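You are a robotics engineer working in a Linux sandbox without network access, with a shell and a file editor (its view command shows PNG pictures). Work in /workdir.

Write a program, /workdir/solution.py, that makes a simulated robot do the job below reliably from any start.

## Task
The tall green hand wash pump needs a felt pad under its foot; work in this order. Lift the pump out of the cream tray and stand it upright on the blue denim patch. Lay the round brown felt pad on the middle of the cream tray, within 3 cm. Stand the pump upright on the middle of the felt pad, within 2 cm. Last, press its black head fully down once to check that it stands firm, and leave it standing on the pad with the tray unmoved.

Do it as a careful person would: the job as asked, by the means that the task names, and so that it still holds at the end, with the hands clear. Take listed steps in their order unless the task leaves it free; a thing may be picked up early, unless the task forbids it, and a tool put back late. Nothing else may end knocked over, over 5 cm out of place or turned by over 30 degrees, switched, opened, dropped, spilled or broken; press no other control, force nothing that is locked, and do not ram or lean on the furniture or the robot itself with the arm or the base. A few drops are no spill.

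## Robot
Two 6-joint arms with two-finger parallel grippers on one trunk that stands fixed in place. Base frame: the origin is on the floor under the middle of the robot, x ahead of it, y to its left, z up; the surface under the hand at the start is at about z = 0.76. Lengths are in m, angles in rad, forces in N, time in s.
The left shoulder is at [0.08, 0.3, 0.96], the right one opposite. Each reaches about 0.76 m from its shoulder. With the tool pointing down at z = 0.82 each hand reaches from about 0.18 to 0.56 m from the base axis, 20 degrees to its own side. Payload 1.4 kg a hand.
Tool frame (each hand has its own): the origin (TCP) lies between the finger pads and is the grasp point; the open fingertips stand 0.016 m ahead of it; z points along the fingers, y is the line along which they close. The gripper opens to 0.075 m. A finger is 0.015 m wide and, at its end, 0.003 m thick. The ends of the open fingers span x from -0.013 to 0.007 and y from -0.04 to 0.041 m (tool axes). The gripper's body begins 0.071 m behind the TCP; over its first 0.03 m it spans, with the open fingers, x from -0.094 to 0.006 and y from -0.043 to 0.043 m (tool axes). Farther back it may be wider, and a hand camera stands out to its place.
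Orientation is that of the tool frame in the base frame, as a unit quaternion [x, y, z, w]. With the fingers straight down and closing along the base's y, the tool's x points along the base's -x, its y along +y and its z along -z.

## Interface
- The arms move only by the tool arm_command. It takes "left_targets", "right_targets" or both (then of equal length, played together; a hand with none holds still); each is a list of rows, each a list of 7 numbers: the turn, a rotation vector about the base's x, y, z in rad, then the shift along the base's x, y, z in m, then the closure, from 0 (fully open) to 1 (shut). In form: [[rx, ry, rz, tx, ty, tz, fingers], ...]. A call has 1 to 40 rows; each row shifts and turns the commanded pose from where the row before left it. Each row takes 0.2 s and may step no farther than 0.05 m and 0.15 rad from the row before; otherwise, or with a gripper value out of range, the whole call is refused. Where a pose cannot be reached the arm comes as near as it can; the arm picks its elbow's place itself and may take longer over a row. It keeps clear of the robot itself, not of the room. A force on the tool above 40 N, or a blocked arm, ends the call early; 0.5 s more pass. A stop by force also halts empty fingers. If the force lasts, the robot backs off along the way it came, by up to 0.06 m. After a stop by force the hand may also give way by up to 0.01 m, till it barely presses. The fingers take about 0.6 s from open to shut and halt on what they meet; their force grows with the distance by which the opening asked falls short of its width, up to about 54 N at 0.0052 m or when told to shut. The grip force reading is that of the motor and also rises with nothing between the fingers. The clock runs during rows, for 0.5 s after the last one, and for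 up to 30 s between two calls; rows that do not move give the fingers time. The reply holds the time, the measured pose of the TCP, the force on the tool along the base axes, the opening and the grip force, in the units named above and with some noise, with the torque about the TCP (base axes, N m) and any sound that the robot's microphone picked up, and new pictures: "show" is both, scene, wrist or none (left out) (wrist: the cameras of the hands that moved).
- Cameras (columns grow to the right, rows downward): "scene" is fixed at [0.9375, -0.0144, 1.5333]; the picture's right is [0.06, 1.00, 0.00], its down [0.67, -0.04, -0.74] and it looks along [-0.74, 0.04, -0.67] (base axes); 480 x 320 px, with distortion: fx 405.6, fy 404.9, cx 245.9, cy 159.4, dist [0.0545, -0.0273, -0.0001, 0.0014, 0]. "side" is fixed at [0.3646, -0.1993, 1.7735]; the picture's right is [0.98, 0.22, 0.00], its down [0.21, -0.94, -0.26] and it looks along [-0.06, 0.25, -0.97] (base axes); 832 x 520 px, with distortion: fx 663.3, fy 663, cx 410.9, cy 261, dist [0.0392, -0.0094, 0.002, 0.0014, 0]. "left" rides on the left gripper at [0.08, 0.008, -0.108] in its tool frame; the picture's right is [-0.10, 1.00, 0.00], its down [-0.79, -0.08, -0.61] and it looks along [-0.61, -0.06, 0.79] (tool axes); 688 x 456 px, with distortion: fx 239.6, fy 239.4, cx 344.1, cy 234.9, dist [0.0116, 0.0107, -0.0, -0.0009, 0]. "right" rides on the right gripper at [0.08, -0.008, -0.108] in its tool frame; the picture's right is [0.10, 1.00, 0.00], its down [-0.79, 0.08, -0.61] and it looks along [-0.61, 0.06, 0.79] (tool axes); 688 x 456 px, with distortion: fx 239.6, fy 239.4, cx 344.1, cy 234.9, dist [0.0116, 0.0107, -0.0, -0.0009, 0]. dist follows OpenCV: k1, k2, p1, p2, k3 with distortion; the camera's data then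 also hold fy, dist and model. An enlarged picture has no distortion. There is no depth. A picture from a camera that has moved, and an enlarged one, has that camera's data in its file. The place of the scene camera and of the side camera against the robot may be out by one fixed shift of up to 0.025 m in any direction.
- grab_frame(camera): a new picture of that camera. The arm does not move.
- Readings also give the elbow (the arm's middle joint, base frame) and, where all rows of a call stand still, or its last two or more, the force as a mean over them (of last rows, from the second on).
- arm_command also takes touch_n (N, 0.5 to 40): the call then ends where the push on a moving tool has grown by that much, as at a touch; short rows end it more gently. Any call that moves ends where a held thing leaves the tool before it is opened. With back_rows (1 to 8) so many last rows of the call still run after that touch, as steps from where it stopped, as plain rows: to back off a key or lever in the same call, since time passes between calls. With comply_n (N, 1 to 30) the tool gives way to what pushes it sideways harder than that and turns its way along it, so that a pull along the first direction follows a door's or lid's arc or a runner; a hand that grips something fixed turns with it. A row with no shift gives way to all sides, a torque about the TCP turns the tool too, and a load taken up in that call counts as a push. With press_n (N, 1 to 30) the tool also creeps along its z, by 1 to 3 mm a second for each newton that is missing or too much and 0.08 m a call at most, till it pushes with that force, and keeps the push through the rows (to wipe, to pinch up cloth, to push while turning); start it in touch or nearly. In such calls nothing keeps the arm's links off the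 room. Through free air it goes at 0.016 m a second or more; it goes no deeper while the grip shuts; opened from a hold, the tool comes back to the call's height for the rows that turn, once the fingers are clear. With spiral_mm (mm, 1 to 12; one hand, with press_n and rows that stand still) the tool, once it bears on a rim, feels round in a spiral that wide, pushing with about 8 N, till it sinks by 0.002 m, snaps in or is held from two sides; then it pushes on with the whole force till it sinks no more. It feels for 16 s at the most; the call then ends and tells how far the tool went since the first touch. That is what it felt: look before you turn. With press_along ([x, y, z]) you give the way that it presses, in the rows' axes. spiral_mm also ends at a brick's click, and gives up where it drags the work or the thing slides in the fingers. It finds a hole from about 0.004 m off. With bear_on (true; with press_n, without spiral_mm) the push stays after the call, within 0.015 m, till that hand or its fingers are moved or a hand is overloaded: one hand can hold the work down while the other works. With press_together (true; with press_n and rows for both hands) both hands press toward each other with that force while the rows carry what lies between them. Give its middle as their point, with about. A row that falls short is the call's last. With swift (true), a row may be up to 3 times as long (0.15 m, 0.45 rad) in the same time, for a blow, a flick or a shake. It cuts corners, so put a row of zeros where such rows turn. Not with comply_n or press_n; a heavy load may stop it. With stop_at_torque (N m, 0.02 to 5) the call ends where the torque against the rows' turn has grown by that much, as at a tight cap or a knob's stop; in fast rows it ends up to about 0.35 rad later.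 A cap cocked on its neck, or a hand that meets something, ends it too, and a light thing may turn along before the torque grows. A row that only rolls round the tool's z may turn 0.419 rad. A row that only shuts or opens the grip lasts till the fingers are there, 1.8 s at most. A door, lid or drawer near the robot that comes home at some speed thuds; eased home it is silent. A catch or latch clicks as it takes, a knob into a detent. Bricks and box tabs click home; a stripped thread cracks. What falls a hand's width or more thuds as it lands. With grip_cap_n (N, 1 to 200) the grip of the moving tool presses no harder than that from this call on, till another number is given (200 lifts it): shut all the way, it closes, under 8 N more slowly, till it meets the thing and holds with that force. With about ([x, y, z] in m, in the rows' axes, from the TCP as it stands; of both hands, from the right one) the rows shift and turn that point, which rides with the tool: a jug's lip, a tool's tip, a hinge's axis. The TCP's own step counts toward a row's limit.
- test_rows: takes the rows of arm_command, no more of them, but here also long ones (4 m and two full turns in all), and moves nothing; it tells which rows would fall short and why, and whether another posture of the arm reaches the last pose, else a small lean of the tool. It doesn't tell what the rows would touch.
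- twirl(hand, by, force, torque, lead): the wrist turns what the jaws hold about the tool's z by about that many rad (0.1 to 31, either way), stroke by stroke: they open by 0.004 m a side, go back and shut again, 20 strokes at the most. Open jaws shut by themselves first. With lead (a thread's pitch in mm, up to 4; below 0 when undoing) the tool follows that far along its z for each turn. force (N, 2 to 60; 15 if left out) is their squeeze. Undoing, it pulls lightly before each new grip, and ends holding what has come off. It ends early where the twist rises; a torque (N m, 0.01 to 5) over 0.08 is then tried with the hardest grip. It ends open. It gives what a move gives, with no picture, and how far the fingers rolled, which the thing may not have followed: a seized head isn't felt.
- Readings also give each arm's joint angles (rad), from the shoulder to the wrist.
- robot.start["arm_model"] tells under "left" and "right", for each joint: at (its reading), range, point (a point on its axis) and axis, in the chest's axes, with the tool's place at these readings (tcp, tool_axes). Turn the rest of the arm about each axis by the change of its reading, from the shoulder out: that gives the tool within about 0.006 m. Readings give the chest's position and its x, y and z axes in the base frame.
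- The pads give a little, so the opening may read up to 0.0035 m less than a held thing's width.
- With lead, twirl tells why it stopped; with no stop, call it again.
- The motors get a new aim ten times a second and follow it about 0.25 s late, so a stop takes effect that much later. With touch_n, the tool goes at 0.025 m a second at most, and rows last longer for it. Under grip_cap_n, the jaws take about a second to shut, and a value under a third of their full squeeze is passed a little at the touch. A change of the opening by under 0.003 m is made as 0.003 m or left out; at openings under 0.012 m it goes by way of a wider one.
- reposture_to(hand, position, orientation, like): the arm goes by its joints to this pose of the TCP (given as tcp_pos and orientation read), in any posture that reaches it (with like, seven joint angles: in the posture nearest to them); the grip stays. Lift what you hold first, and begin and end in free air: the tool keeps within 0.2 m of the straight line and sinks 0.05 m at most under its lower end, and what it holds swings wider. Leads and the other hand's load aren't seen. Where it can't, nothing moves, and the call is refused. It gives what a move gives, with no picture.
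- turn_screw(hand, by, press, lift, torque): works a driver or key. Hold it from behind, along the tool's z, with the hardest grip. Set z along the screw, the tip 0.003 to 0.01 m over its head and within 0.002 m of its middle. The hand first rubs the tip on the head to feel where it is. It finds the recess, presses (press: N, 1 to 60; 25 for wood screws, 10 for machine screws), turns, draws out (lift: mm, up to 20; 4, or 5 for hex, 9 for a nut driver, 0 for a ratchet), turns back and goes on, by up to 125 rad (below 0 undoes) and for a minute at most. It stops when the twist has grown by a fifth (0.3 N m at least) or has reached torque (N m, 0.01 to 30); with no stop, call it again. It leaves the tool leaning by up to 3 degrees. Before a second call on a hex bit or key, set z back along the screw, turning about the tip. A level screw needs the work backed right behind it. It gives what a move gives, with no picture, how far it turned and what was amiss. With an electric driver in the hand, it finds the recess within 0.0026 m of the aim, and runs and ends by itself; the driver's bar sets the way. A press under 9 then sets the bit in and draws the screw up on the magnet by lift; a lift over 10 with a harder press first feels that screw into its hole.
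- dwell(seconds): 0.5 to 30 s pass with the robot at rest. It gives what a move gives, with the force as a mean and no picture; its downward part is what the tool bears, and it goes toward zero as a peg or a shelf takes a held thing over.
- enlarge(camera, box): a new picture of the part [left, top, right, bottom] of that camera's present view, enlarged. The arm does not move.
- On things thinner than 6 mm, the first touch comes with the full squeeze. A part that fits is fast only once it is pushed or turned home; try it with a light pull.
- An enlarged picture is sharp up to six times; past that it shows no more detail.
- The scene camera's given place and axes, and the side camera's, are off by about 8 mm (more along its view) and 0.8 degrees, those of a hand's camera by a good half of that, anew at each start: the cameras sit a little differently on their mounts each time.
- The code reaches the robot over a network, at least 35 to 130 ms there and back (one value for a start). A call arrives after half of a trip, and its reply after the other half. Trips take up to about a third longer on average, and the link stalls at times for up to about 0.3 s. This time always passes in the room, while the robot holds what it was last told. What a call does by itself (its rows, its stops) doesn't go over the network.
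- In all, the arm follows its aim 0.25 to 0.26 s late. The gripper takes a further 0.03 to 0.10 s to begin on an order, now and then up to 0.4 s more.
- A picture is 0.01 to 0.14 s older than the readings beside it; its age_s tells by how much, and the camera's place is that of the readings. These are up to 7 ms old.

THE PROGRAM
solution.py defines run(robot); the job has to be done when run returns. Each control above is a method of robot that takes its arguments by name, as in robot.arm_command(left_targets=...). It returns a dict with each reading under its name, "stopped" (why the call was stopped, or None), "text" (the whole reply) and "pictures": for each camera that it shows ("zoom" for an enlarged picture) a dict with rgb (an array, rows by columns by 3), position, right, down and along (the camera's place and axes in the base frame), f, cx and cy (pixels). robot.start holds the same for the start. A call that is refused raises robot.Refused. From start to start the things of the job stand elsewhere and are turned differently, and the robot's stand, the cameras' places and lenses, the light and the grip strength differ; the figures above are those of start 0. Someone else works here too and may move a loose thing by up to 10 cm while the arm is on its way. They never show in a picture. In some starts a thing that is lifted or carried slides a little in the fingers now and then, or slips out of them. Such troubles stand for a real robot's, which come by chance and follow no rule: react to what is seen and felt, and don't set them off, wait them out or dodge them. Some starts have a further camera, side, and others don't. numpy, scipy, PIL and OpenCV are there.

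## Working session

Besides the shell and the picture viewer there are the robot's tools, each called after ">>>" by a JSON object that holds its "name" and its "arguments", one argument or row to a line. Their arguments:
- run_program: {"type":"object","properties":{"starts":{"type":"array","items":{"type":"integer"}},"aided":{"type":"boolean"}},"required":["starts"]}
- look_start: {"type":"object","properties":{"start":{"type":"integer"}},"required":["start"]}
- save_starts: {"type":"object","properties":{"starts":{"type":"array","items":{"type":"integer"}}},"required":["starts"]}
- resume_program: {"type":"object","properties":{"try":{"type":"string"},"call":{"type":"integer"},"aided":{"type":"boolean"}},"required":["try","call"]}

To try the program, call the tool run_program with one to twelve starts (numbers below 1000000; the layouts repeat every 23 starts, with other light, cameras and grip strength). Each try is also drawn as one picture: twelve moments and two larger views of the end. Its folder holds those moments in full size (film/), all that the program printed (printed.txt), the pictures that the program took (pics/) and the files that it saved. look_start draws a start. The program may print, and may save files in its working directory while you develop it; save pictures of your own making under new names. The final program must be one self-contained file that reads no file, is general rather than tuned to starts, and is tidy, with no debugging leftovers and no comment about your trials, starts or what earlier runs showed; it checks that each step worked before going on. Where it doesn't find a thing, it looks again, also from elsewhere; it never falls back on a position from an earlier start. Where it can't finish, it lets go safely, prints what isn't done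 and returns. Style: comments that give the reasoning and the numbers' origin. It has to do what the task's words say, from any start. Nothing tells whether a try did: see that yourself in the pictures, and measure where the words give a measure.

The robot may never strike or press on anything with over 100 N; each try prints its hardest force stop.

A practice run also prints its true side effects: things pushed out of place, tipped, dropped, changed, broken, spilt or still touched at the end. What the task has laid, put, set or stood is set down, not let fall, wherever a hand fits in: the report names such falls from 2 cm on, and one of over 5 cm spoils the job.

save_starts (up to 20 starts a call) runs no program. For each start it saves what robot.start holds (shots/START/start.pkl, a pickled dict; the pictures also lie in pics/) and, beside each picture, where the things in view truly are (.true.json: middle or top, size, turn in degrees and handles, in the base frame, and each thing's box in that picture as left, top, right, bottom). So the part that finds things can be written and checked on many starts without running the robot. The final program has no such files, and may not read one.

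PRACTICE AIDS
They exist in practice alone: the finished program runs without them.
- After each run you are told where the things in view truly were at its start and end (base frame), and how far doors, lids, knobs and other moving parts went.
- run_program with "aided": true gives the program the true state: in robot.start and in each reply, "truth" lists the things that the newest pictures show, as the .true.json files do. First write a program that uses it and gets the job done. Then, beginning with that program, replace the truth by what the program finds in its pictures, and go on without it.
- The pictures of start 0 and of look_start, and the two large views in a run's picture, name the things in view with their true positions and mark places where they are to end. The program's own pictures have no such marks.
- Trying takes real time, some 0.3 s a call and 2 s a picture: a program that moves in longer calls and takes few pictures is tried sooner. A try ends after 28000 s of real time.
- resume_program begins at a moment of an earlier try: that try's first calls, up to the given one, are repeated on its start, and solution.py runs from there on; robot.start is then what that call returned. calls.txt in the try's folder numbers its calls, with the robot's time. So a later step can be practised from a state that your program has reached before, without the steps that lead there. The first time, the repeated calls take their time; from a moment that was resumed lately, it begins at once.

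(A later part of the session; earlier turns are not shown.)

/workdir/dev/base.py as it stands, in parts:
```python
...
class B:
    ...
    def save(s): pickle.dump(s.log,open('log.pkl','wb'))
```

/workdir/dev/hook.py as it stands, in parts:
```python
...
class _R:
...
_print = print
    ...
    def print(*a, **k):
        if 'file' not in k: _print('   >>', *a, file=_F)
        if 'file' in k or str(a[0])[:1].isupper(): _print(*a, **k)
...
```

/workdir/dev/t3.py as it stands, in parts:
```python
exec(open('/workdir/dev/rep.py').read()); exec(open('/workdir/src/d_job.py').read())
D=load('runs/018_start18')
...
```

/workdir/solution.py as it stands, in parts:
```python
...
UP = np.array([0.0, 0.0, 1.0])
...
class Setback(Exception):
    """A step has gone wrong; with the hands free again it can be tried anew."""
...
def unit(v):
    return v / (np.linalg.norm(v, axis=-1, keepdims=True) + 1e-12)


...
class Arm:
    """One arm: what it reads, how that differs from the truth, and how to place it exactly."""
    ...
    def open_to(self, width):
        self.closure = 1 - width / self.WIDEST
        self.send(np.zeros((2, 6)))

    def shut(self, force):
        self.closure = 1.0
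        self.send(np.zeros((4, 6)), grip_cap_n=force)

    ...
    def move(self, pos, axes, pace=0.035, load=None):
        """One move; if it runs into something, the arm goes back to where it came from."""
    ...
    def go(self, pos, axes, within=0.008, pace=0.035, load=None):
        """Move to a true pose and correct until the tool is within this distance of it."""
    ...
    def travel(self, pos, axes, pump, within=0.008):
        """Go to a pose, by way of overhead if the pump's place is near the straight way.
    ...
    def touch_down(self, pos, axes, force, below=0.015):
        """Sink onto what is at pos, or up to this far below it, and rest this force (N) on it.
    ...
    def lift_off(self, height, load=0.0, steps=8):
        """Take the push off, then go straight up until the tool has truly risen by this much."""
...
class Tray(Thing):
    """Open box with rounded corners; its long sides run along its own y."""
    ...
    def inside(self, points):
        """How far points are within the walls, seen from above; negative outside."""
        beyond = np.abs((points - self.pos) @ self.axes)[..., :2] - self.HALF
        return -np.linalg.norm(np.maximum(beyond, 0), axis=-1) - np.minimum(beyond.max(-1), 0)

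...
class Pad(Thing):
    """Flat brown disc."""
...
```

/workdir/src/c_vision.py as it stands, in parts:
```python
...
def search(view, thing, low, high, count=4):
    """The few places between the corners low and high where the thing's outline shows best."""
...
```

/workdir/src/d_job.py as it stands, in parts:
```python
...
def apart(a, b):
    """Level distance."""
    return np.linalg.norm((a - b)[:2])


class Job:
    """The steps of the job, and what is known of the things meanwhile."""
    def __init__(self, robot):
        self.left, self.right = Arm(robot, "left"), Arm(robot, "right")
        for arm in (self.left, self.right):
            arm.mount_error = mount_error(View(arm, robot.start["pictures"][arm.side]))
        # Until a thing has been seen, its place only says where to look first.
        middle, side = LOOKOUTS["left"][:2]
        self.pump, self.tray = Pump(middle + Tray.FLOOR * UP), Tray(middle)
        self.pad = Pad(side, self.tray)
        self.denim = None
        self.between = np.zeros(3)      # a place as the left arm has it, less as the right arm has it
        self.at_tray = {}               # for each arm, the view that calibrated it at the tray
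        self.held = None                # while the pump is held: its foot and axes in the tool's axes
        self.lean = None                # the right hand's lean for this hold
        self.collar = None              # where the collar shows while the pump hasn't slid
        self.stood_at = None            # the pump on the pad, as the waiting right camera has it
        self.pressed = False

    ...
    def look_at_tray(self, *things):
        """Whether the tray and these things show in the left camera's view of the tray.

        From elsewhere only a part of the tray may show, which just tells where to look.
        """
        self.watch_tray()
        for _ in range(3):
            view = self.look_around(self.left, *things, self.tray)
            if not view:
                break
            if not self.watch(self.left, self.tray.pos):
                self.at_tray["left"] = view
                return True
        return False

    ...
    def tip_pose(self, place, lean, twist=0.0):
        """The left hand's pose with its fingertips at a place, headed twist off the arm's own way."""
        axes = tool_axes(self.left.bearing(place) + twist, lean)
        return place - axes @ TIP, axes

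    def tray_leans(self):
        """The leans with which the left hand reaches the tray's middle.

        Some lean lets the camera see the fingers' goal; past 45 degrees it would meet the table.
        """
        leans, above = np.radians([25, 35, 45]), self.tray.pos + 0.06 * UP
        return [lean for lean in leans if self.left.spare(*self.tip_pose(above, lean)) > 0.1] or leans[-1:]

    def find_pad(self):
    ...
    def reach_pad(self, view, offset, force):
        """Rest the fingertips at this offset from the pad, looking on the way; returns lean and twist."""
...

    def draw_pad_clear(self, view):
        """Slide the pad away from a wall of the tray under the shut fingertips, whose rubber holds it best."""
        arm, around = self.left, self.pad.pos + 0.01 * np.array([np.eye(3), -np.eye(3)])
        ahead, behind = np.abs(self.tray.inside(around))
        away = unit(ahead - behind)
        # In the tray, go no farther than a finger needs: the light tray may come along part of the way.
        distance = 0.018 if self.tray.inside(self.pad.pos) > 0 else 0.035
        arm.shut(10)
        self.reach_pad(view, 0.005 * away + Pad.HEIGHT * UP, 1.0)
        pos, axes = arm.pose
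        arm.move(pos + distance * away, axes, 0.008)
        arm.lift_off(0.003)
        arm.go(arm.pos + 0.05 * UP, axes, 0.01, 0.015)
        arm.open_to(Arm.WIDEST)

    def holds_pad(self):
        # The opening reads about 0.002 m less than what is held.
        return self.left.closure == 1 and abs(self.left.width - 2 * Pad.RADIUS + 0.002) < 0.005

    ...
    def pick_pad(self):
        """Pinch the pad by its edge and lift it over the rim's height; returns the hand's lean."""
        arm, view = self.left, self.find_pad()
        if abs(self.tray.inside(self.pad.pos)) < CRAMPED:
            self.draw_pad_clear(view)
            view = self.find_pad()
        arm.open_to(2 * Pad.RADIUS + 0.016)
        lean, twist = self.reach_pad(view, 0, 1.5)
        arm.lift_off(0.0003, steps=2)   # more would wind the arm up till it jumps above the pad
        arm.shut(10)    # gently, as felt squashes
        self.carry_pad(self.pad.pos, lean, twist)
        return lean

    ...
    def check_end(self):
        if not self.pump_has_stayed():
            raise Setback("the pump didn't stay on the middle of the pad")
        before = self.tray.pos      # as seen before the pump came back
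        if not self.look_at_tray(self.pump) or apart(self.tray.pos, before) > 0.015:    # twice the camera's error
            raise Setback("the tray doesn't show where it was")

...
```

View /workdir/runs/041_start3006/film.png

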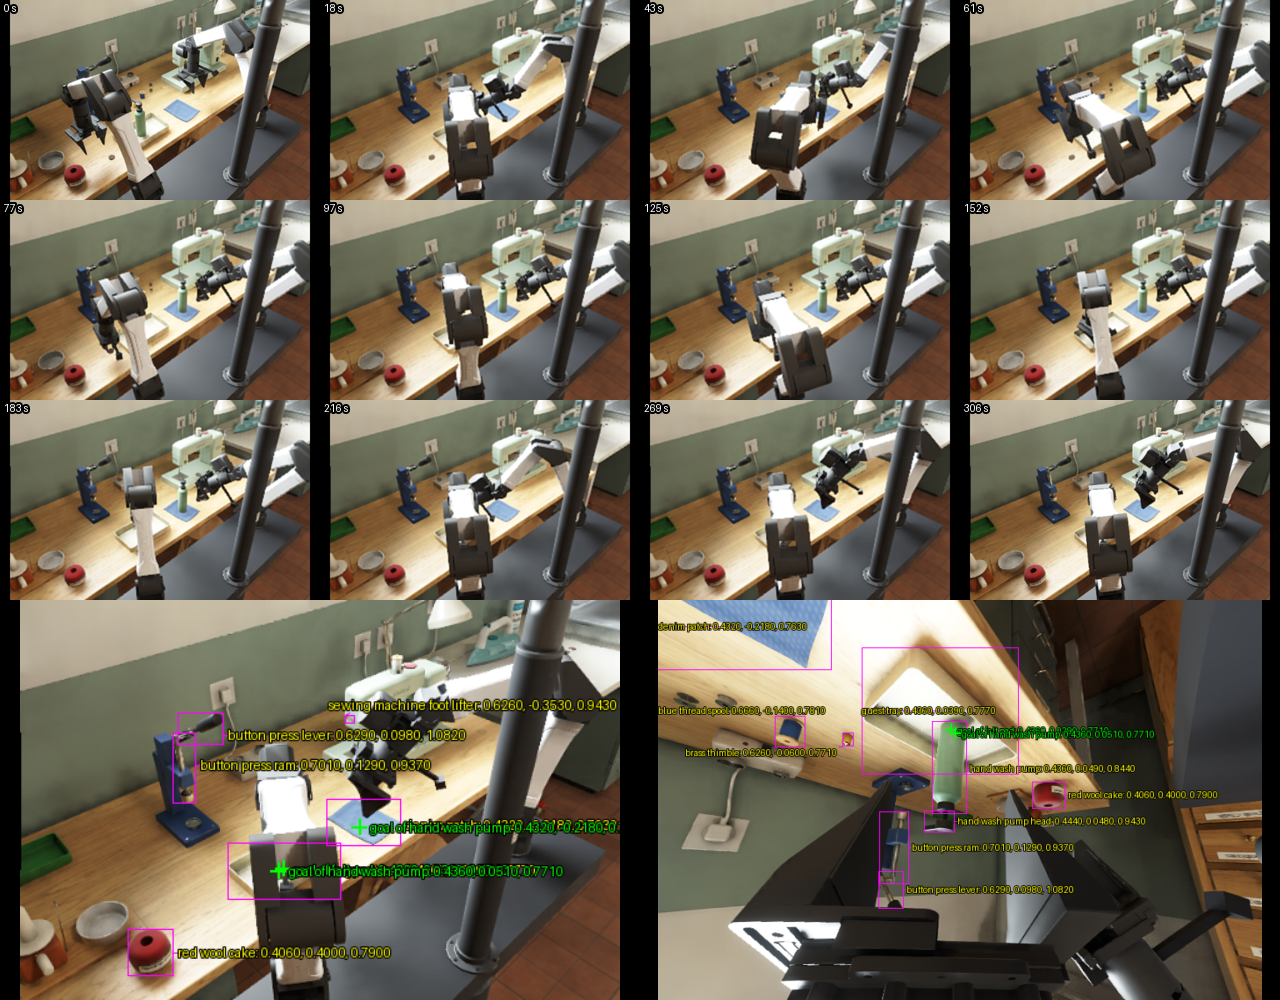

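```bash
cd /workdir && ls runs/041_start3006/pics | tr '\n' ' '; echo; sed -n 1,5p runs/041_start3006/calls.txt | cut -c1-200; echo; ls runs/041_start3008/pics | tr '\n' ' '; cat dev/t_drop.py; cat build.sh
```

```text
000_left.json 000_left.png 000_right.json 000_right.png 000_scene.json 000_scene.png 000_side.json 000_side.png 002_left.json 002_left.png 005_left.json 005_left.png 009_right.json 009_right.png 010_right.json 010_right.png 013_right.json 013_right.png 016_right.json 016_right.png 018_right.json 018_right.png 022_right.json 022_right.png 023_left.json 023_left.png 025_right.json 025_right.png 028_right.json 028_right.png 030_left.json 030_left.png 032_right.json 032_right.png 053_right.json 053_right.png 055_left.json 055_left.png 059_left.json 059_left.png 061_left.json 061_left.png 079_left.json 079_left.png 081_left.json 081_left.png 084_left.json 084_left.png 088_left.json 088_left.png 090_left.json 090_left.png 110_left.json 110_left.png 113_left.json 113_left.png 115_left.json 115_left.png 117_left.json 117_left.png 120_left.json 120_left.png 122_left.json 122_left.png 126_left.json 126_left.png 129_left.json 129_left.png 142_left.json 142_left.png 164_left.json 164_left.png 165_right.json 165_right.png 167_right.json 167_right.png 169_right.json 169_right.png 173_right.json 173_right.png 176_right.json 176_right.png 178_right.json 178_right.png 181_right.json 181_right.png 182_left.json 182_left.png 184_right.json 184_right.png 186_right.json 186_right.png 198_left.json 198_left.png 208_right.json 208_right.png 210_right.json 210_right.png 211_left.json 211_left.png 214_right.json 214_right.png 216_right.json 216_right.png 229_left.json 229_left.png 235_left.json 235_left.png 236_right.json 236_right.png 240_left.json 240_left.png 243_right.json 243_right.png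 246_right.json 246_right.png 248_left.json 248_left.png 249_right.json 249_right.png 251_left.json 251_left.png 252_right.json 252_right.png 254_left.json 254_left.png 258_left.json 258_left.png 260_left.json 260_left.png 262_left.json 262_left.png 265_left.json 265_left.png 267_left.json 267_left.png 269_left.json 269_left.png 271_left.json 271_left.png 273_left.json 273_left.png 275_left.json 275_left.png 287_right.json 287_right.png 288_left.json 288_left.png 
1 3.0 s arm_command
2 3.2 s grab_frame
3 5.7 s arm_command
4 5.8 s grab_frame
5 8.2 s arm_command

000_left.json 000_left.png 000_right.json 000_right.png 000_scene.json 000_scene.png 000_side.json 000_side.png 002_left.json 002_left.png 005_left.json 005_left.png 010_right.json 010_right.png 011_right.json 011_right.png 013_right.json 013_right.png 016_right.json 016_right.png 019_right.json 019_right.png 029_right.json 029_right.png 030_left.json 030_left.png 032_right.json 032_right.png 036_right.json 036_right.png 038_left.json 038_left.png 040_right.json 040_right.png 062_right.json 062_right.png 064_left.json 064_left.png 068_left.json 068_left.png 071_left.json 071_left.png 092_left.json 092_left.png 111_left.json 111_left.png 112_right.json 112_right.png 114_right.json 114_right.png 117_right.json 117_right.png 119_right.json 119_right.png 123_right.json 123_right.png 127_right.json 127_right.png 129_right.json 129_right.png 130_left.json 130_left.png 133_right.json 133_right.png 135_right.json 135_right.png 155_left.json 155_left.png 161_left.json 161_left.png 162_right.json 162_right.png 166_left.json 166_left.png 170_right.json 170_right.png 172_right.json 172_right.png 174_left.json 174_left.png 175_right.json 175_right.png 178_left.json 178_left.png 179_right.json 179_right.png 181_left.json 181_left.png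 185_left.json 185_left.png 187_left.json 187_left.png 189_left.json 189_left.png 191_left.json 191_left.png 194_left.json 194_left.png 196_left.json 196_left.png 198_left.json 198_left.png 200_left.json 200_left.png 202_left.json 202_left.png 213_right.json 213_right.png 214_left.json 214_left.png 
_cpd = Job.carry_pad; _cnt = [0]
def _cpd2(self, place, lean, *a, **k):
    _cnt[0] += 1
    if _cnt[0] == 2:
        g = np.random.default_rng(); f = g.uniform(0.15, 0.9)
        at = self.pad.pos + f * (place - self.pad.pos) + g.uniform(-0.025, 0.025, 3)
        _cpd(self, at, lean); self.left.open_to(0.04); self.left.shut(10); _print('DROP', at[:2] * 1000)
        raise Setback('dropped for the test')
    return _cpd(self, place, lean, *a, **k)
Job.carry_pad = _cpd2
#!/bin/bash
cd /workdir
python3 - "$@" <<'P'
import sys
parts=[open(f'src/{f}.py').read().rstrip('\n') for f in ('a_core','b_arm','c_vision','d_job')]
s='\n\n\n'.join(parts)+'\n'
if 'final' not in sys.argv: s+=open('dev/hook.py').read()
open('solution.py','w').write(s);compile(s,'solution.py','exec');print(s.count('\n'),'lines')
P
```

```bash
cd /workdir && python3 -c "
from PIL import Image
def sheet(run,ns,out):
    im=Image.new('RGB',(688*3,456*((len(ns)+2)//3)))
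    for k,n in enumerate(ns): im.paste(Image.open(f'runs/{run}/pics/{n:03d}_left.png').convert('RGB'),(688*(k%3),456*(k//3)))
    im.save(out)
sheet('041_start3006',[84,88,90,110,122,129],'/tmp/a.png')
sheet('041_start3008',[71,92,111,130,155,161],'/tmp/b.png')
"
```

```text
(no output)
```

View /tmp/a.png

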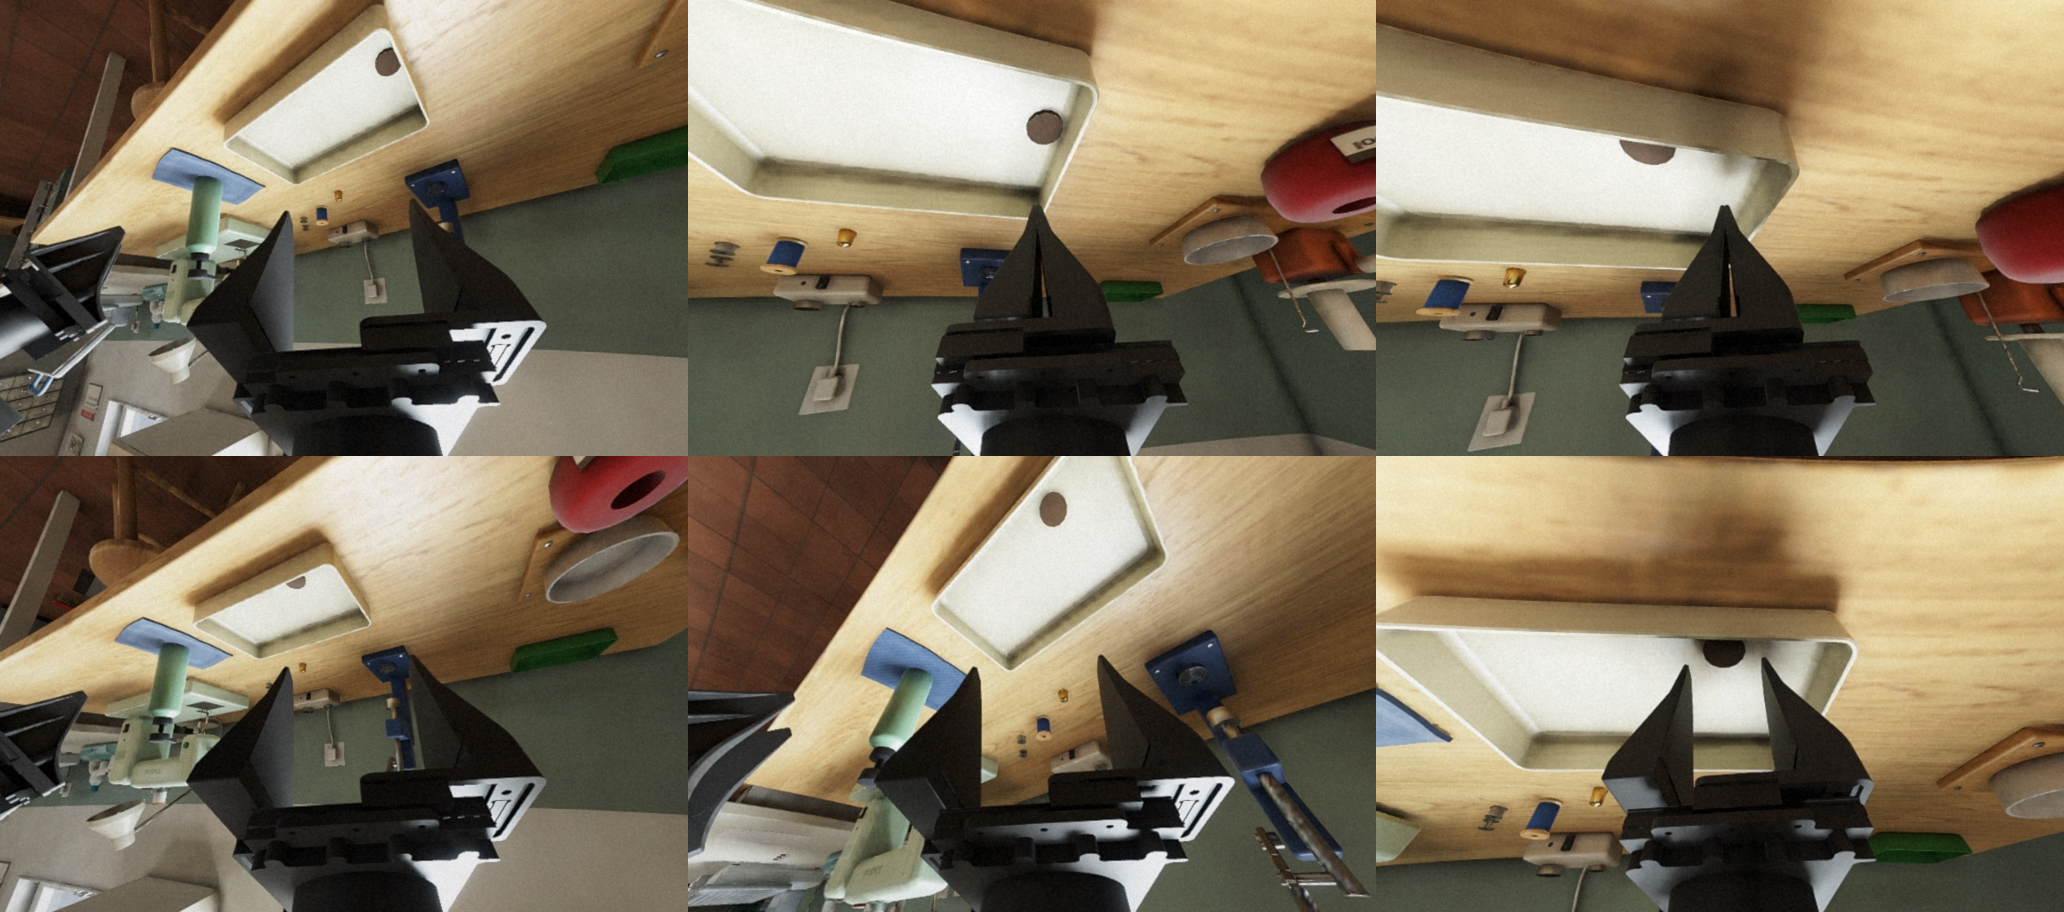

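View /tmp/b.png

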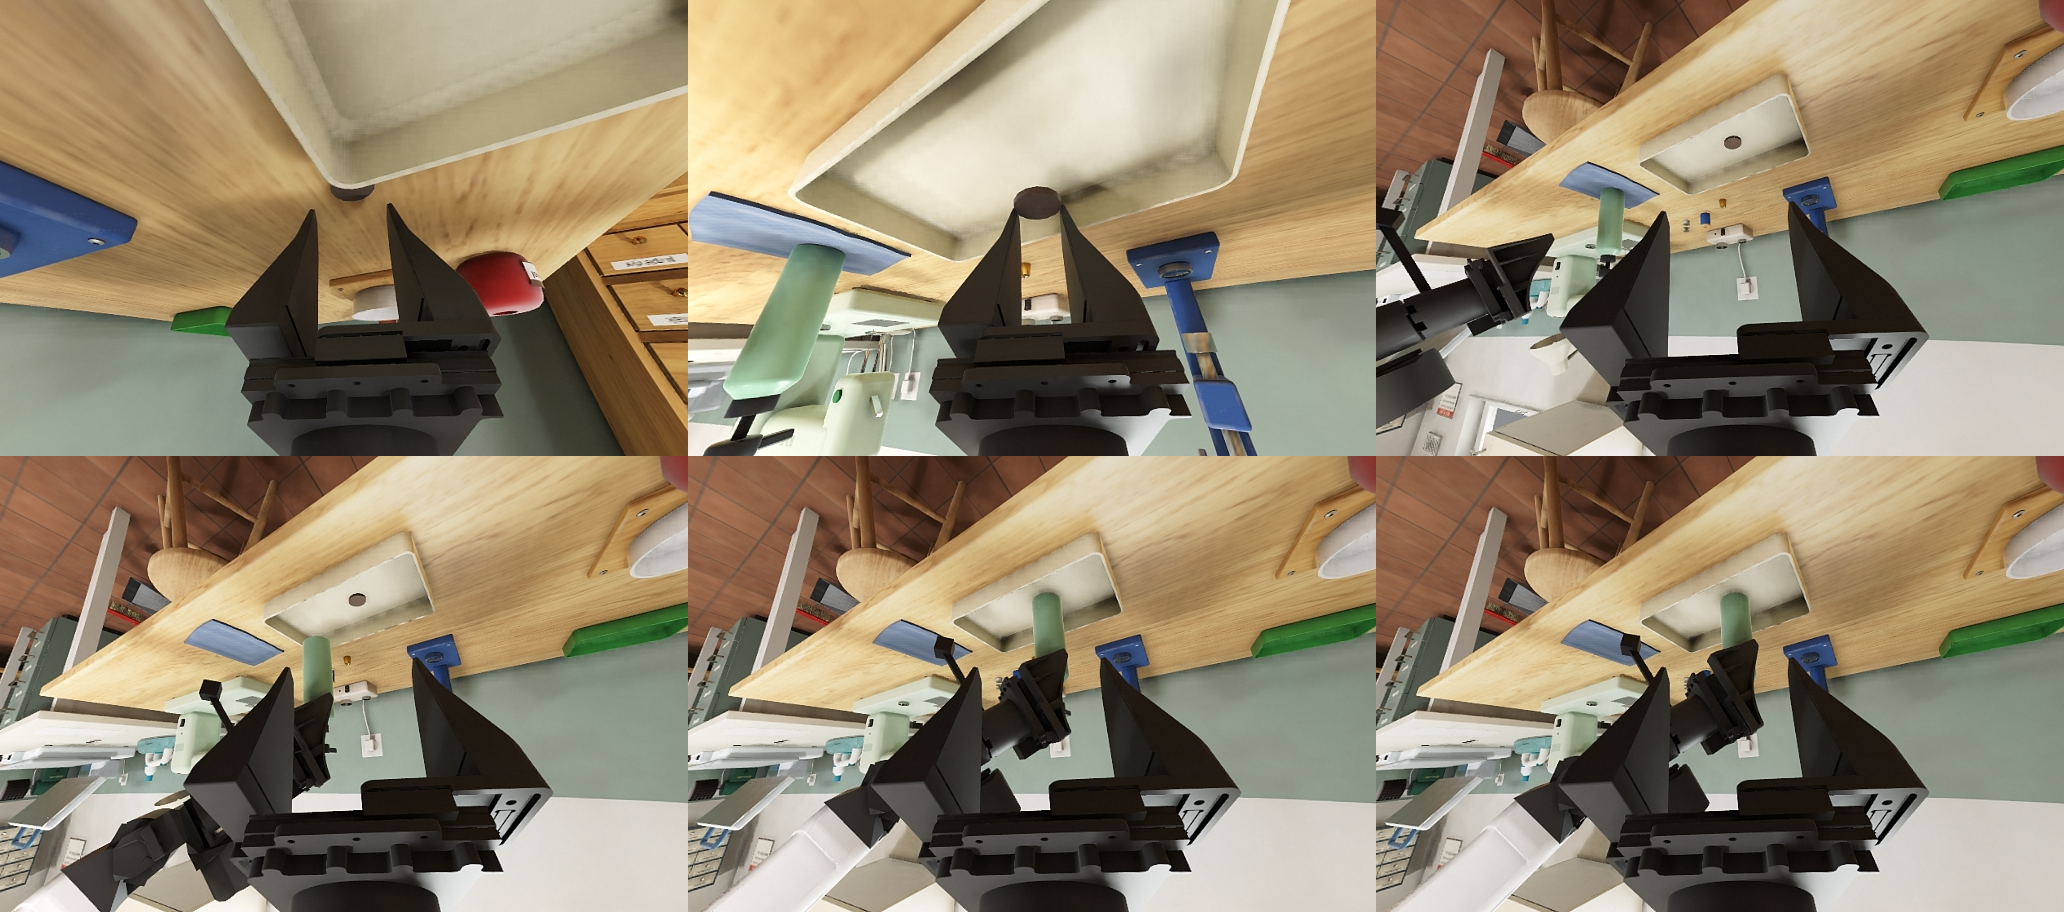

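```bash
cd /workdir && cat dev/hook.py | head -120; cat > /tmp/lay.py <<'E'
import re,glob,numpy as np
def nums(s): return np.array([float(x) for x in re.findall(r'-?\d+\.?\d*',s)])
for f in sorted(glob.glob('runs/03[5-9]_*/trace.txt')+glob.glob('runs/040_*/trace.txt')):
    L=open(f).read().split('\n'); 
    tr=[nums(re.search(r'tray \[([^\]]*)\]',l).group(1)) for l in L if ' PIC ' in l and 'tray [' in l]
    if not tr: continue
    print(f.split('/')[1], 'draws',sum('== draw_pad_clear' in l for l in L),'tray moved',tr[-1]-tr[0])
E
python3 /tmp/lay.py | awk '$3>0 || $0 !~ /\[0\. 0\.\]/'
```

```text
# ======== development hooks ========
import pickle as _pk, traceback as _tb, sys as _sys, os as _os
np.set_printoptions(precision=1, suppress=True, linewidth=220)
_L = []; _F = None; _N = [0]; _TR = {}
def _w(*a): print(*a, file=_F); _F.flush()
def _truth(t):
    s = ''
    if 'pump' in t:
        ax = np.array(t['head']['axis']) if 'head' in t else np.array([0, 0, -1.])
        s += 'foot %s tilt %s/%d ' % ((np.array(t['pump']['centre']) + 0.076 * ax) * 1000, (-ax[:2] * 57.3).round() + 0, t['pump']['tilt'])
    if 'head' in t and t['head']['now']: s += 'head %s ' % t['head']['now']
    for n in ('pad', 'tray', 'denim'):
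        if n in t: s += '%s %s ' % (n, (np.array(t[n]['centre'])[:3 if n == 'pad' else 2] * 1000).round().astype(int))
    return s
class _R:
    def __init__(s, r): s.r = r; s.start = r.start; s.Refused = r.Refused; s.n = 0; s.last = r.start; s.tr(r.start)
    def tr(s, r):
        for t in r.get('truth') or []: _TR[t['name']] = t
    def __getattr__(s, name):
        def f(**k):
            r = getattr(s.r, name)(**k); s.n += 1; _N[0] = s.n; s.tr(r)
            if 'time' in r: s.last = r
            if r.get('stopped'): _w('   !! STOPPED', r['stopped'])
            for key in r:
                if 'sound' in key or 'short' in key or 'hear' in key or 'reach' in key: _w('   !!', key, r[key])
            if name == 'grab_frame':
                tt = [(n, _TR[m]) for n, m in (('pump', 'hand wash pump'), ('pad', 'felt pad'), ('head', 'hand wash pump head'), ('tray', 'guest tray'), ('denim', 'denim patch')) if any(t['name'] == m for t in r.get('truth') or [])]
                _w(s.n, 'PIC', k['camera'], _truth(dict(tt)))
            _L.append((name, k, {a: b for a, b in r.items() if a != 'pictures'}))
            return r
        return f
def _draw(view, things, sc=2):
    im = np.clip(view.rgb - 12, 0, 255).astype(np.uint8)[..., ::-1].copy()
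    im = cv2.resize(im, None, fx=sc, fy=sc, interpolation=cv2.INTER_CUBIC)
    T = lambda a: tuple(np.clip((a + .5) * sc - .5, -99, 9999).round().astype(int).tolist())
    for t in things:
        _, px, n, cues = t.outline(view); o, w = view.edges(px, n, cues, 2); sh = t.visible(view, px)
        for a, oo, ww, s in zip(px, o, w, sh):
            if s: cv2.circle(im, T(a), 1, (255, 0, 0) if ww > 0 and abs(oo) < 1.2 else (0, 0, 255), -1)
    return im
_move = Arm.move
def _move2(s, pos, axes, *a, **k):
    p0 = s.pos; r = _move(s, pos, axes, *a, **k); p, R = s.pose; l = s.robot.last
    _w(_N[0], s.side[0], 'mv', ((pos - p0) * 1000), 'at', p * 1000, 'err', (p - pos) * 1000, np.degrees(turn_between(axes, R)), 'F', np.array(l[s.side + '_contact_force']), 'w %.1f' % (s.width * 1000))
    return r
Arm.move = _move2
_send = Arm.send
def _send2(s, steps, *a, **k):
    r = _send(s, steps, *a, **k)
    if not np.any(steps): _w(_N[0], s.side[0], 'grip', '%.2f' % s.closure, 'w %.1f' % (s.width * 1000), s.robot.last[s.side + '_grip_force'], 'at', s.pos * 1000)
    return r
Arm.send = _send2
_V = []
_vinit = View.__init__
def _vinit2(s, arm, pic):
    _vinit(s, arm, pic); s.n = _N[0]; s.things = {}; s.tcp0, s.tool0 = s.tcp, s.tool
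    s.rec = dict(n=s.n, side=arm.side, pic={**pic, 'rgb': cv2.imencode('.png', np.asarray(pic['rgb']))[1]}, arm={k: copy.deepcopy(v) for k, v in vars(arm).items() if k not in ('robot', 'chain')}, truth=copy.deepcopy(_TR), calls=[])
    _flush(); _V.append(s); _RECS.append(s.rec)
_RECS = []
def _flush():
    while len(_V) > 0:
        v = _V.pop(0); im = _draw(v, list(v.things.values())); cv2.putText(im, '%d %s' % (v.n, v.arm.side), (310, 24), 0, .8, (0, 255, 255), 2)
        cv2.imwrite('v%03d%s.jpg' % (v.n, v.arm.side[0]), im)
View.__init__ = _vinit2
def _desc(t): return '%s %.2f/%d %s tilt %s' % (type(t).__name__, t.support, t.points, t.pos * 1000, np.degrees(t.axes[:2, 2]))
_depth = [0]
_locate = locate
def locate(view, thing, *a, **k):
    view.rec['calls'].append(('locate', type(thing).__name__, {a_: b_ for a_, b_ in vars(thing).items() if a_ != 'tray'}, [x for x in a[:2]], view.offset))
    _depth[0] += 1; p0 = thing.pos.copy()
    try: r = _locate(view, thing, *a, **k)
    finally: _depth[0] -= 1
    if r:
        for t in [thing] + list(a[2] if len(a) > 2 else []): view.things[type(t).__name__] = copy.copy(t)
    _w('     locate', _desc(thing) if r else type(thing).__name__ + ' NOT FOUND', 'moved', (thing.pos - p0) * 1000, 'dtcp', (view.tcp - view.tcp0) * 1000, np.degrees(turn_between(view.tool0, view.tool)))
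    return r
_fit = fit
def fit(view, things, *a, **k):
    p0 = things[0].pos.copy()
    if not _depth[0]: view.rec['calls'].append(('fit', type(things[0]).__name__, dict(vars(things[0])), [], view.offset))
    r = _fit(view, things, *a, **k)
    if not _depth[0]:
        for t in things: view.things[type(t).__name__] = copy.copy(t); _w('     fit', _desc(t), 'moved', (t.pos - p0) * 1000)
    return r
for _n, _f in list(vars(Job).items()):
    if callable(_f) and not _n.startswith('_') and _n not in ('look', 'holding_pose', 'spy', 'see_in_hand', 'facing', 'holds_pump', 'held_pump', 'tip_pose', 'holds_pad', 'tip_depth', 'attempt', 'pump_has_stayed', 'watch') and not isinstance(_f, staticmethod):
        def _mk(n, f):
            def g(*a, **k):
                if n not in getattr(Job, 'QUIET', ()): _w('==', n)
                return f(*a, **k)
            g.__name__ = n
            return g
        setattr(Job, _n, _mk(_n, _f))
def _tell(cls, name, scale=1000):
    f = getattr(cls, name) if cls else globals()[name]
    def g(*a, **k):
        r = f(*a, **k); _w('   >>', name, None if r is None else np.array(r) * scale); return r
    if cls: setattr(cls, name, g)
    else: globals()[name] = g
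_tell(Job, 'tip_depth'); _tell(Job, 'leans', 1); _tell(Pump, 'collar_shift'); _tell(None, 'find_denim'); _tell(Job, 'roomiest', 57.3)
_print = print
_run = run
def run(robot):
    global _F, print
    _F = open('trace.txt', 'w')
    def print(*a, **k):
        if 'file' not in k: _print('   >>', *a, file=_F)
        if 'file' in k or str(a[0])[:1].isupper(): _print(*a, **k)
    r = _R(robot)
    try: _run(r)
    except Exception: _print(_tb.format_exc()[-900:]); _w(_tb.format_exc())
    finally:
        _flush(); _pk.dump(dict(log=_L, views=_RECS, start={k: v for k, v in robot.start.items() if k != 'pictures'}), open('log.pkl', 'wb'))
        _print('calls', r.n, 'pics', len(_RECS), 'time', r.last['time'])
036_start0 draws 0 tray moved [2. 1.]
036_start10 draws 0 tray moved [7. 0.]
036_start13 draws 0 tray moved [-56.   2.]
037_start15 draws 0 tray moved [64.  1.]
037_start21 draws 0 tray moved [1. 0.]
037_start4 draws 0 tray moved [-38. -60.]
037_start7 draws 0 tray moved [1. 0.]
039_start112 draws 0 tray moved [1. 0.]
040_start117 draws 0 tray moved [ 0. -1.]
040_start119 draws 1 tray moved [ 1. -1.]
040_start120 draws 0 tray moved [0. 1.]
```

```bash
cd /workdir && cat > /tmp/lay.py <<'E'
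import re,glob,numpy as np
np.set_printoptions(precision=1,suppress=True,linewidth=200)
def nums(s): return np.array([float(x) for x in re.findall(r'-?\d+\.?\d*',s)])
rep=[];lay=[];close=[]
for f in sorted(glob.glob('runs/03[7-9]_*/trace.txt')+glob.glob('runs/040_*/trace.txt')):
    L=open(f).read().split('\n'); tt=None;pad=None; errs=[]; mode=None; cl=None; out=''
    for i,l in enumerate(L):
        if ' PIC ' in l:
            m=re.search(r'tray \[([^\]]*)\]',l); tt=nums(m.group(1)) if m else tt
            m=re.search(r'pad \[([^\]]*)\]',l); pad=nums(m.group(1)) if m else pad
            if mode=='after': out+=' laid-true %s'%(pad[:2]-tt); lay.append((pad[:2]-tt,cl)); mode='std'
        if l.startswith('== look_at_tray'): mode='after' if mode=='left' else 'std'
        elif l.startswith('== carry_pad'): mode='carry'
        elif l.startswith('== leave_pad'): mode='left'
        elif l.startswith('== ') and not any(k in l for k in('watch_tray','look_around','pad_near','tray_leans')): mode=None
        m=re.search(r'locate Tray (\S+) \[([^\]]*)\] tilt.*moved \[([^\]]*)\] dtcp \[([^\]]*)\]',l)
        if m and mode=='std': errs.append(nums(m.group(2))[:2]-tt)
        if m and mode=='carry': cl=nums(m.group(3))[:2]-nums(m.group(4))[:2]; out+=' close %s rel %s'%(m.group(1),cl)
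    errs=np.array(errs); rep+=list(errs[1:]-errs[0])
    print(f.split('/')[1],out,'| drift',np.linalg.norm(errs[1:]-errs[0],axis=1))
rep=np.array(rep); print('drift sd',rep.std(0),np.percentile(np.linalg.norm(rep,axis=1),[50,90,100]))
a=np.array([x for x,c in lay]); print('lay',a.mean(0),a.std(0))
b=np.array([x+c for x,c in lay if c is not None]); print('lay+close',len(b),b.mean(0),b.std(0))
E
python3 /tmp/lay.py
```

```text
Traceback (most recent call last):
  File "/tmp/lay.py", line 19, in <module>
    errs=np.array(errs); rep+=list(errs[1:]-errs[0])
                                            ~~~~^^^
IndexError: index 0 is out of bounds for axis 0 with size 0
```

```bash
cd /workdir && sed -i 's/    errs=np.array(errs); rep/    if not errs: continue\n    errs=np.array(errs); rep/' /tmp/lay.py && python3 /tmp/lay.py
```

```text
038_start101  close 0.74/40 rel [-10.   41.4] laid-true [3. 7.] | drift [1.3 1.9 1.8 2.4]
038_start102  close 0.90/74 rel [-0.2  1.5] laid-true [-2. -3.] | drift [0.2 0.9 2.3]
038_start103  close 0.91/70 rel [ 0.  -3.4] laid-true [-4.  4.] | drift [2.1 2.1 2.3]
038_start104  close 0.82/64 rel [-5.5 -3.9] laid-true [-1.  8.] | drift [2.6 2.3 2.5]
038_start105  close 0.65/50 rel [  5.6 -10.3] laid-true [-11.   0.] | drift [0.5 0.8 0.9]
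038_start106  close 0.67/53 rel [ 0.6 -4. ] laid-true [-7.  4.] | drift [2.3 2.3 2.1]
038_start107  close 0.89/70 rel [-1. -2.] laid-true [-1.  3.] | drift [1.2 1.2 1.2]
038_start108  close 0.73/55 rel [  1.4 -20. ] laid-true [-2.  1.] | drift [3.2 2.9 1.4]
039_start109  close 0.79/60 rel [-2.5 -7.3] laid-true [4. 8.] | drift [0.2 0.7 0.4]
039_start110  close 0.66/54 rel [ -6.4 -22.4] laid-true [10.  4.] | drift [2.7 2.6 2.7]
039_start111  | drift []
039_start112  close 0.73/58 rel [-5.9 -7.2] laid-true [-11.   6.] | drift [1.6 0.6 2.1]
039_start113  close 0.65/59 rel [ 10.3 -15.6] laid-true [-11.  -2.] | drift [2.1 2.3 2. ]
039_start114  close 0.73/55 rel [ -4.  -18.3] laid-true [-1.  8.] | drift [2.9 2.1 0.6]
039_start115  close 0.73/54 rel [ -2.1 -10.8] laid-true [3. 8.] | drift [0.4 1.1 1.3]
039_start116  close 0.74/58 rel [-5.9 -4.4] laid-true [-4.  0.] | drift [0.4 0.9 0.4]
040_start110  close 0.68/53 rel [ 0.3 -3.3] laid-true [6. 8.] | drift [0.9 1.2 1.3 0.6]
040_start111  close 0.92/78 rel [ 1.4 -3.3] laid-true [-6.  5.] | drift [0.9 0.6 0.6 1.1]
040_start117  close 0.89/69 rel [-2.5 -6.5] laid-true [-2.  8.] | drift [1.3 1.5 1.1 1.2 0.9]
040_start118  close 0.71/51 rel [ -3.  -14.7] laid-true [-3. 10.] | drift [1.1 1.4 2.2]
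040_start119  close 0.91/65 rel [ 0.2 -6.5] laid-true [2. 5.] | drift [2.  1.8 1.9]
040_start120  close 0.92/72 rel [-0.3 -2.5] laid-true [-2.  2.] | drift [2.4 2.5 2.7 3.8]
drift sd [1.  1.3] [1.4 2.6 3.8]
lay [-1.9  4.5] [5.4 3.6]
lay+close 21 [-3.3 -1.4] [ 4.9 13.1]
```

```bash
cd /workdir && rm -rf src_v8 && cp -r src src_v8 && python3 - <<'E'
p='src/d_job.py'; s=open(p).read()
old=s[s.index("    def draw_pad_clear(self, view):"):s.index("    def holds_pad(self):")]
new='''    def drag(self, shift):
        """Slide what the shut left fingertips rest on, then lift them clear."""
        arm = self.left
        pos, axes = arm.pose
        arm.move(pos + shift, axes, 0.008)
        arm.lift_off(0.003)
        arm.go(arm.pos + 0.05 * UP, axes, 0.01, 0.015)
        arm.open_to(Arm.WIDEST)

    def draw_pad_clear(self, view):
        """Slide the pad away from a wall of the tray under the shut fingertips, whose rubber holds it best."""
        around = self.pad.pos + 0.01 * np.array([np.eye(3), -np.eye(3)])
        ahead, behind = np.abs(self.tray.inside(around))
        away = unit(ahead - behind)
        # In the tray, go no farther than a finger needs: the light tray may come along part of the way.
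        distance = 0.018 if self.tray.inside(self.pad.pos) > 0 else 0.035
        self.left.shut(10)
        self.reach_pad(view, 0.005 * away + Pad.HEIGHT * UP, 1.0)
        self.drag(distance * away)

    def put_tray_back(self):
        """Slide the tray back by the middle of its floor if it has come along with the pad."""
        arm, home = self.left, self.tray_home
        for _ in range(3):
            # The view of the tray repeats within 0.004 m; farther than the pad was drawn, someone has moved it.
            if not self.look_at_tray() or not 0.005 < apart(self.tray.pos, home) < 0.025:
                break
            pos, axes = self.tip_pose(self.tray.pos + Tray.FLOOR * UP, min(self.tray_leans()))
            arm.shut(10)
            arm.travel(pos + 0.05 * UP, axes, self.pump.pos)
            arm.go(pos + 0.016 * UP, axes, pace=0.02)
            arm.touch_down(pos, axes, 3.0)
            self.drag((home - self.tray.pos) * [1, 1, 0])

'''
s=s.replace(old,new)
s=s.replace("""            self.draw_pad_clear(view)
            view = self.find_pad()
""","""            self.draw_pad_clear(view)
            self.put_tray_back()
            view = self.find_pad()
""")
s=s.replace("""                self.at_tray["left"] = view
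                return True
""","""                self.at_tray["left"], self.tray_home = view, self.tray.pos
                return True
""")
s=s.replace("""        self.held = None                # while the pump""","""        self.tray_home = None           # the tray's place in the left camera's last view of it
        self.held = None                # while the pump""")
s=s.replace("before = self.tray.pos      # as seen before the pump came back","before = self.tray_home     # as seen before the pump came back")
open(p,'w').write(s)
E
cat > dev/t_wall.py <<'E'
_cpd = Job.carry_pad; _cnt = [0]
def _cpd2(self, place, lean, *a, **k):
    _cnt[0] += 1
    if _cnt[0] == 2:
        g = np.random.default_rng(); w = g.choice(4, p=[0.45, 0.2, 0.2, 0.15]); d = g.uniform(0.017, 0.023)
        loc = [[g.uniform(-0.04, 0.04), 0.12 - d], [d - 0.0704, g.uniform(0.0, 0.08)], [0.0704 - d, g.uniform(0.0, 0.08)], [g.choice([-1, 1]) * (0.0704 - d), 0.12 - d]][w]
        at = self.tray.pos + self.tray.axes @ np.r_[loc, 0]
        _cpd(self, at, lean); self.left.open_to(0.04); self.left.shut(10); _print('DROP', w, np.array(loc) * 1000)
        raise Setback('dropped for the test')
    return _cpd(self, place, lean, *a, **k)
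Job.carry_pad = _cpd2
E
./build.sh && cat dev/t_wall.py >> solution.py && cd /tmp/imp && python3 -c "import runpy; runpy.run_path('/workdir/solution.py')" && awk 'length>120' /workdir/src/*.py
```

```text
1459 lines
```

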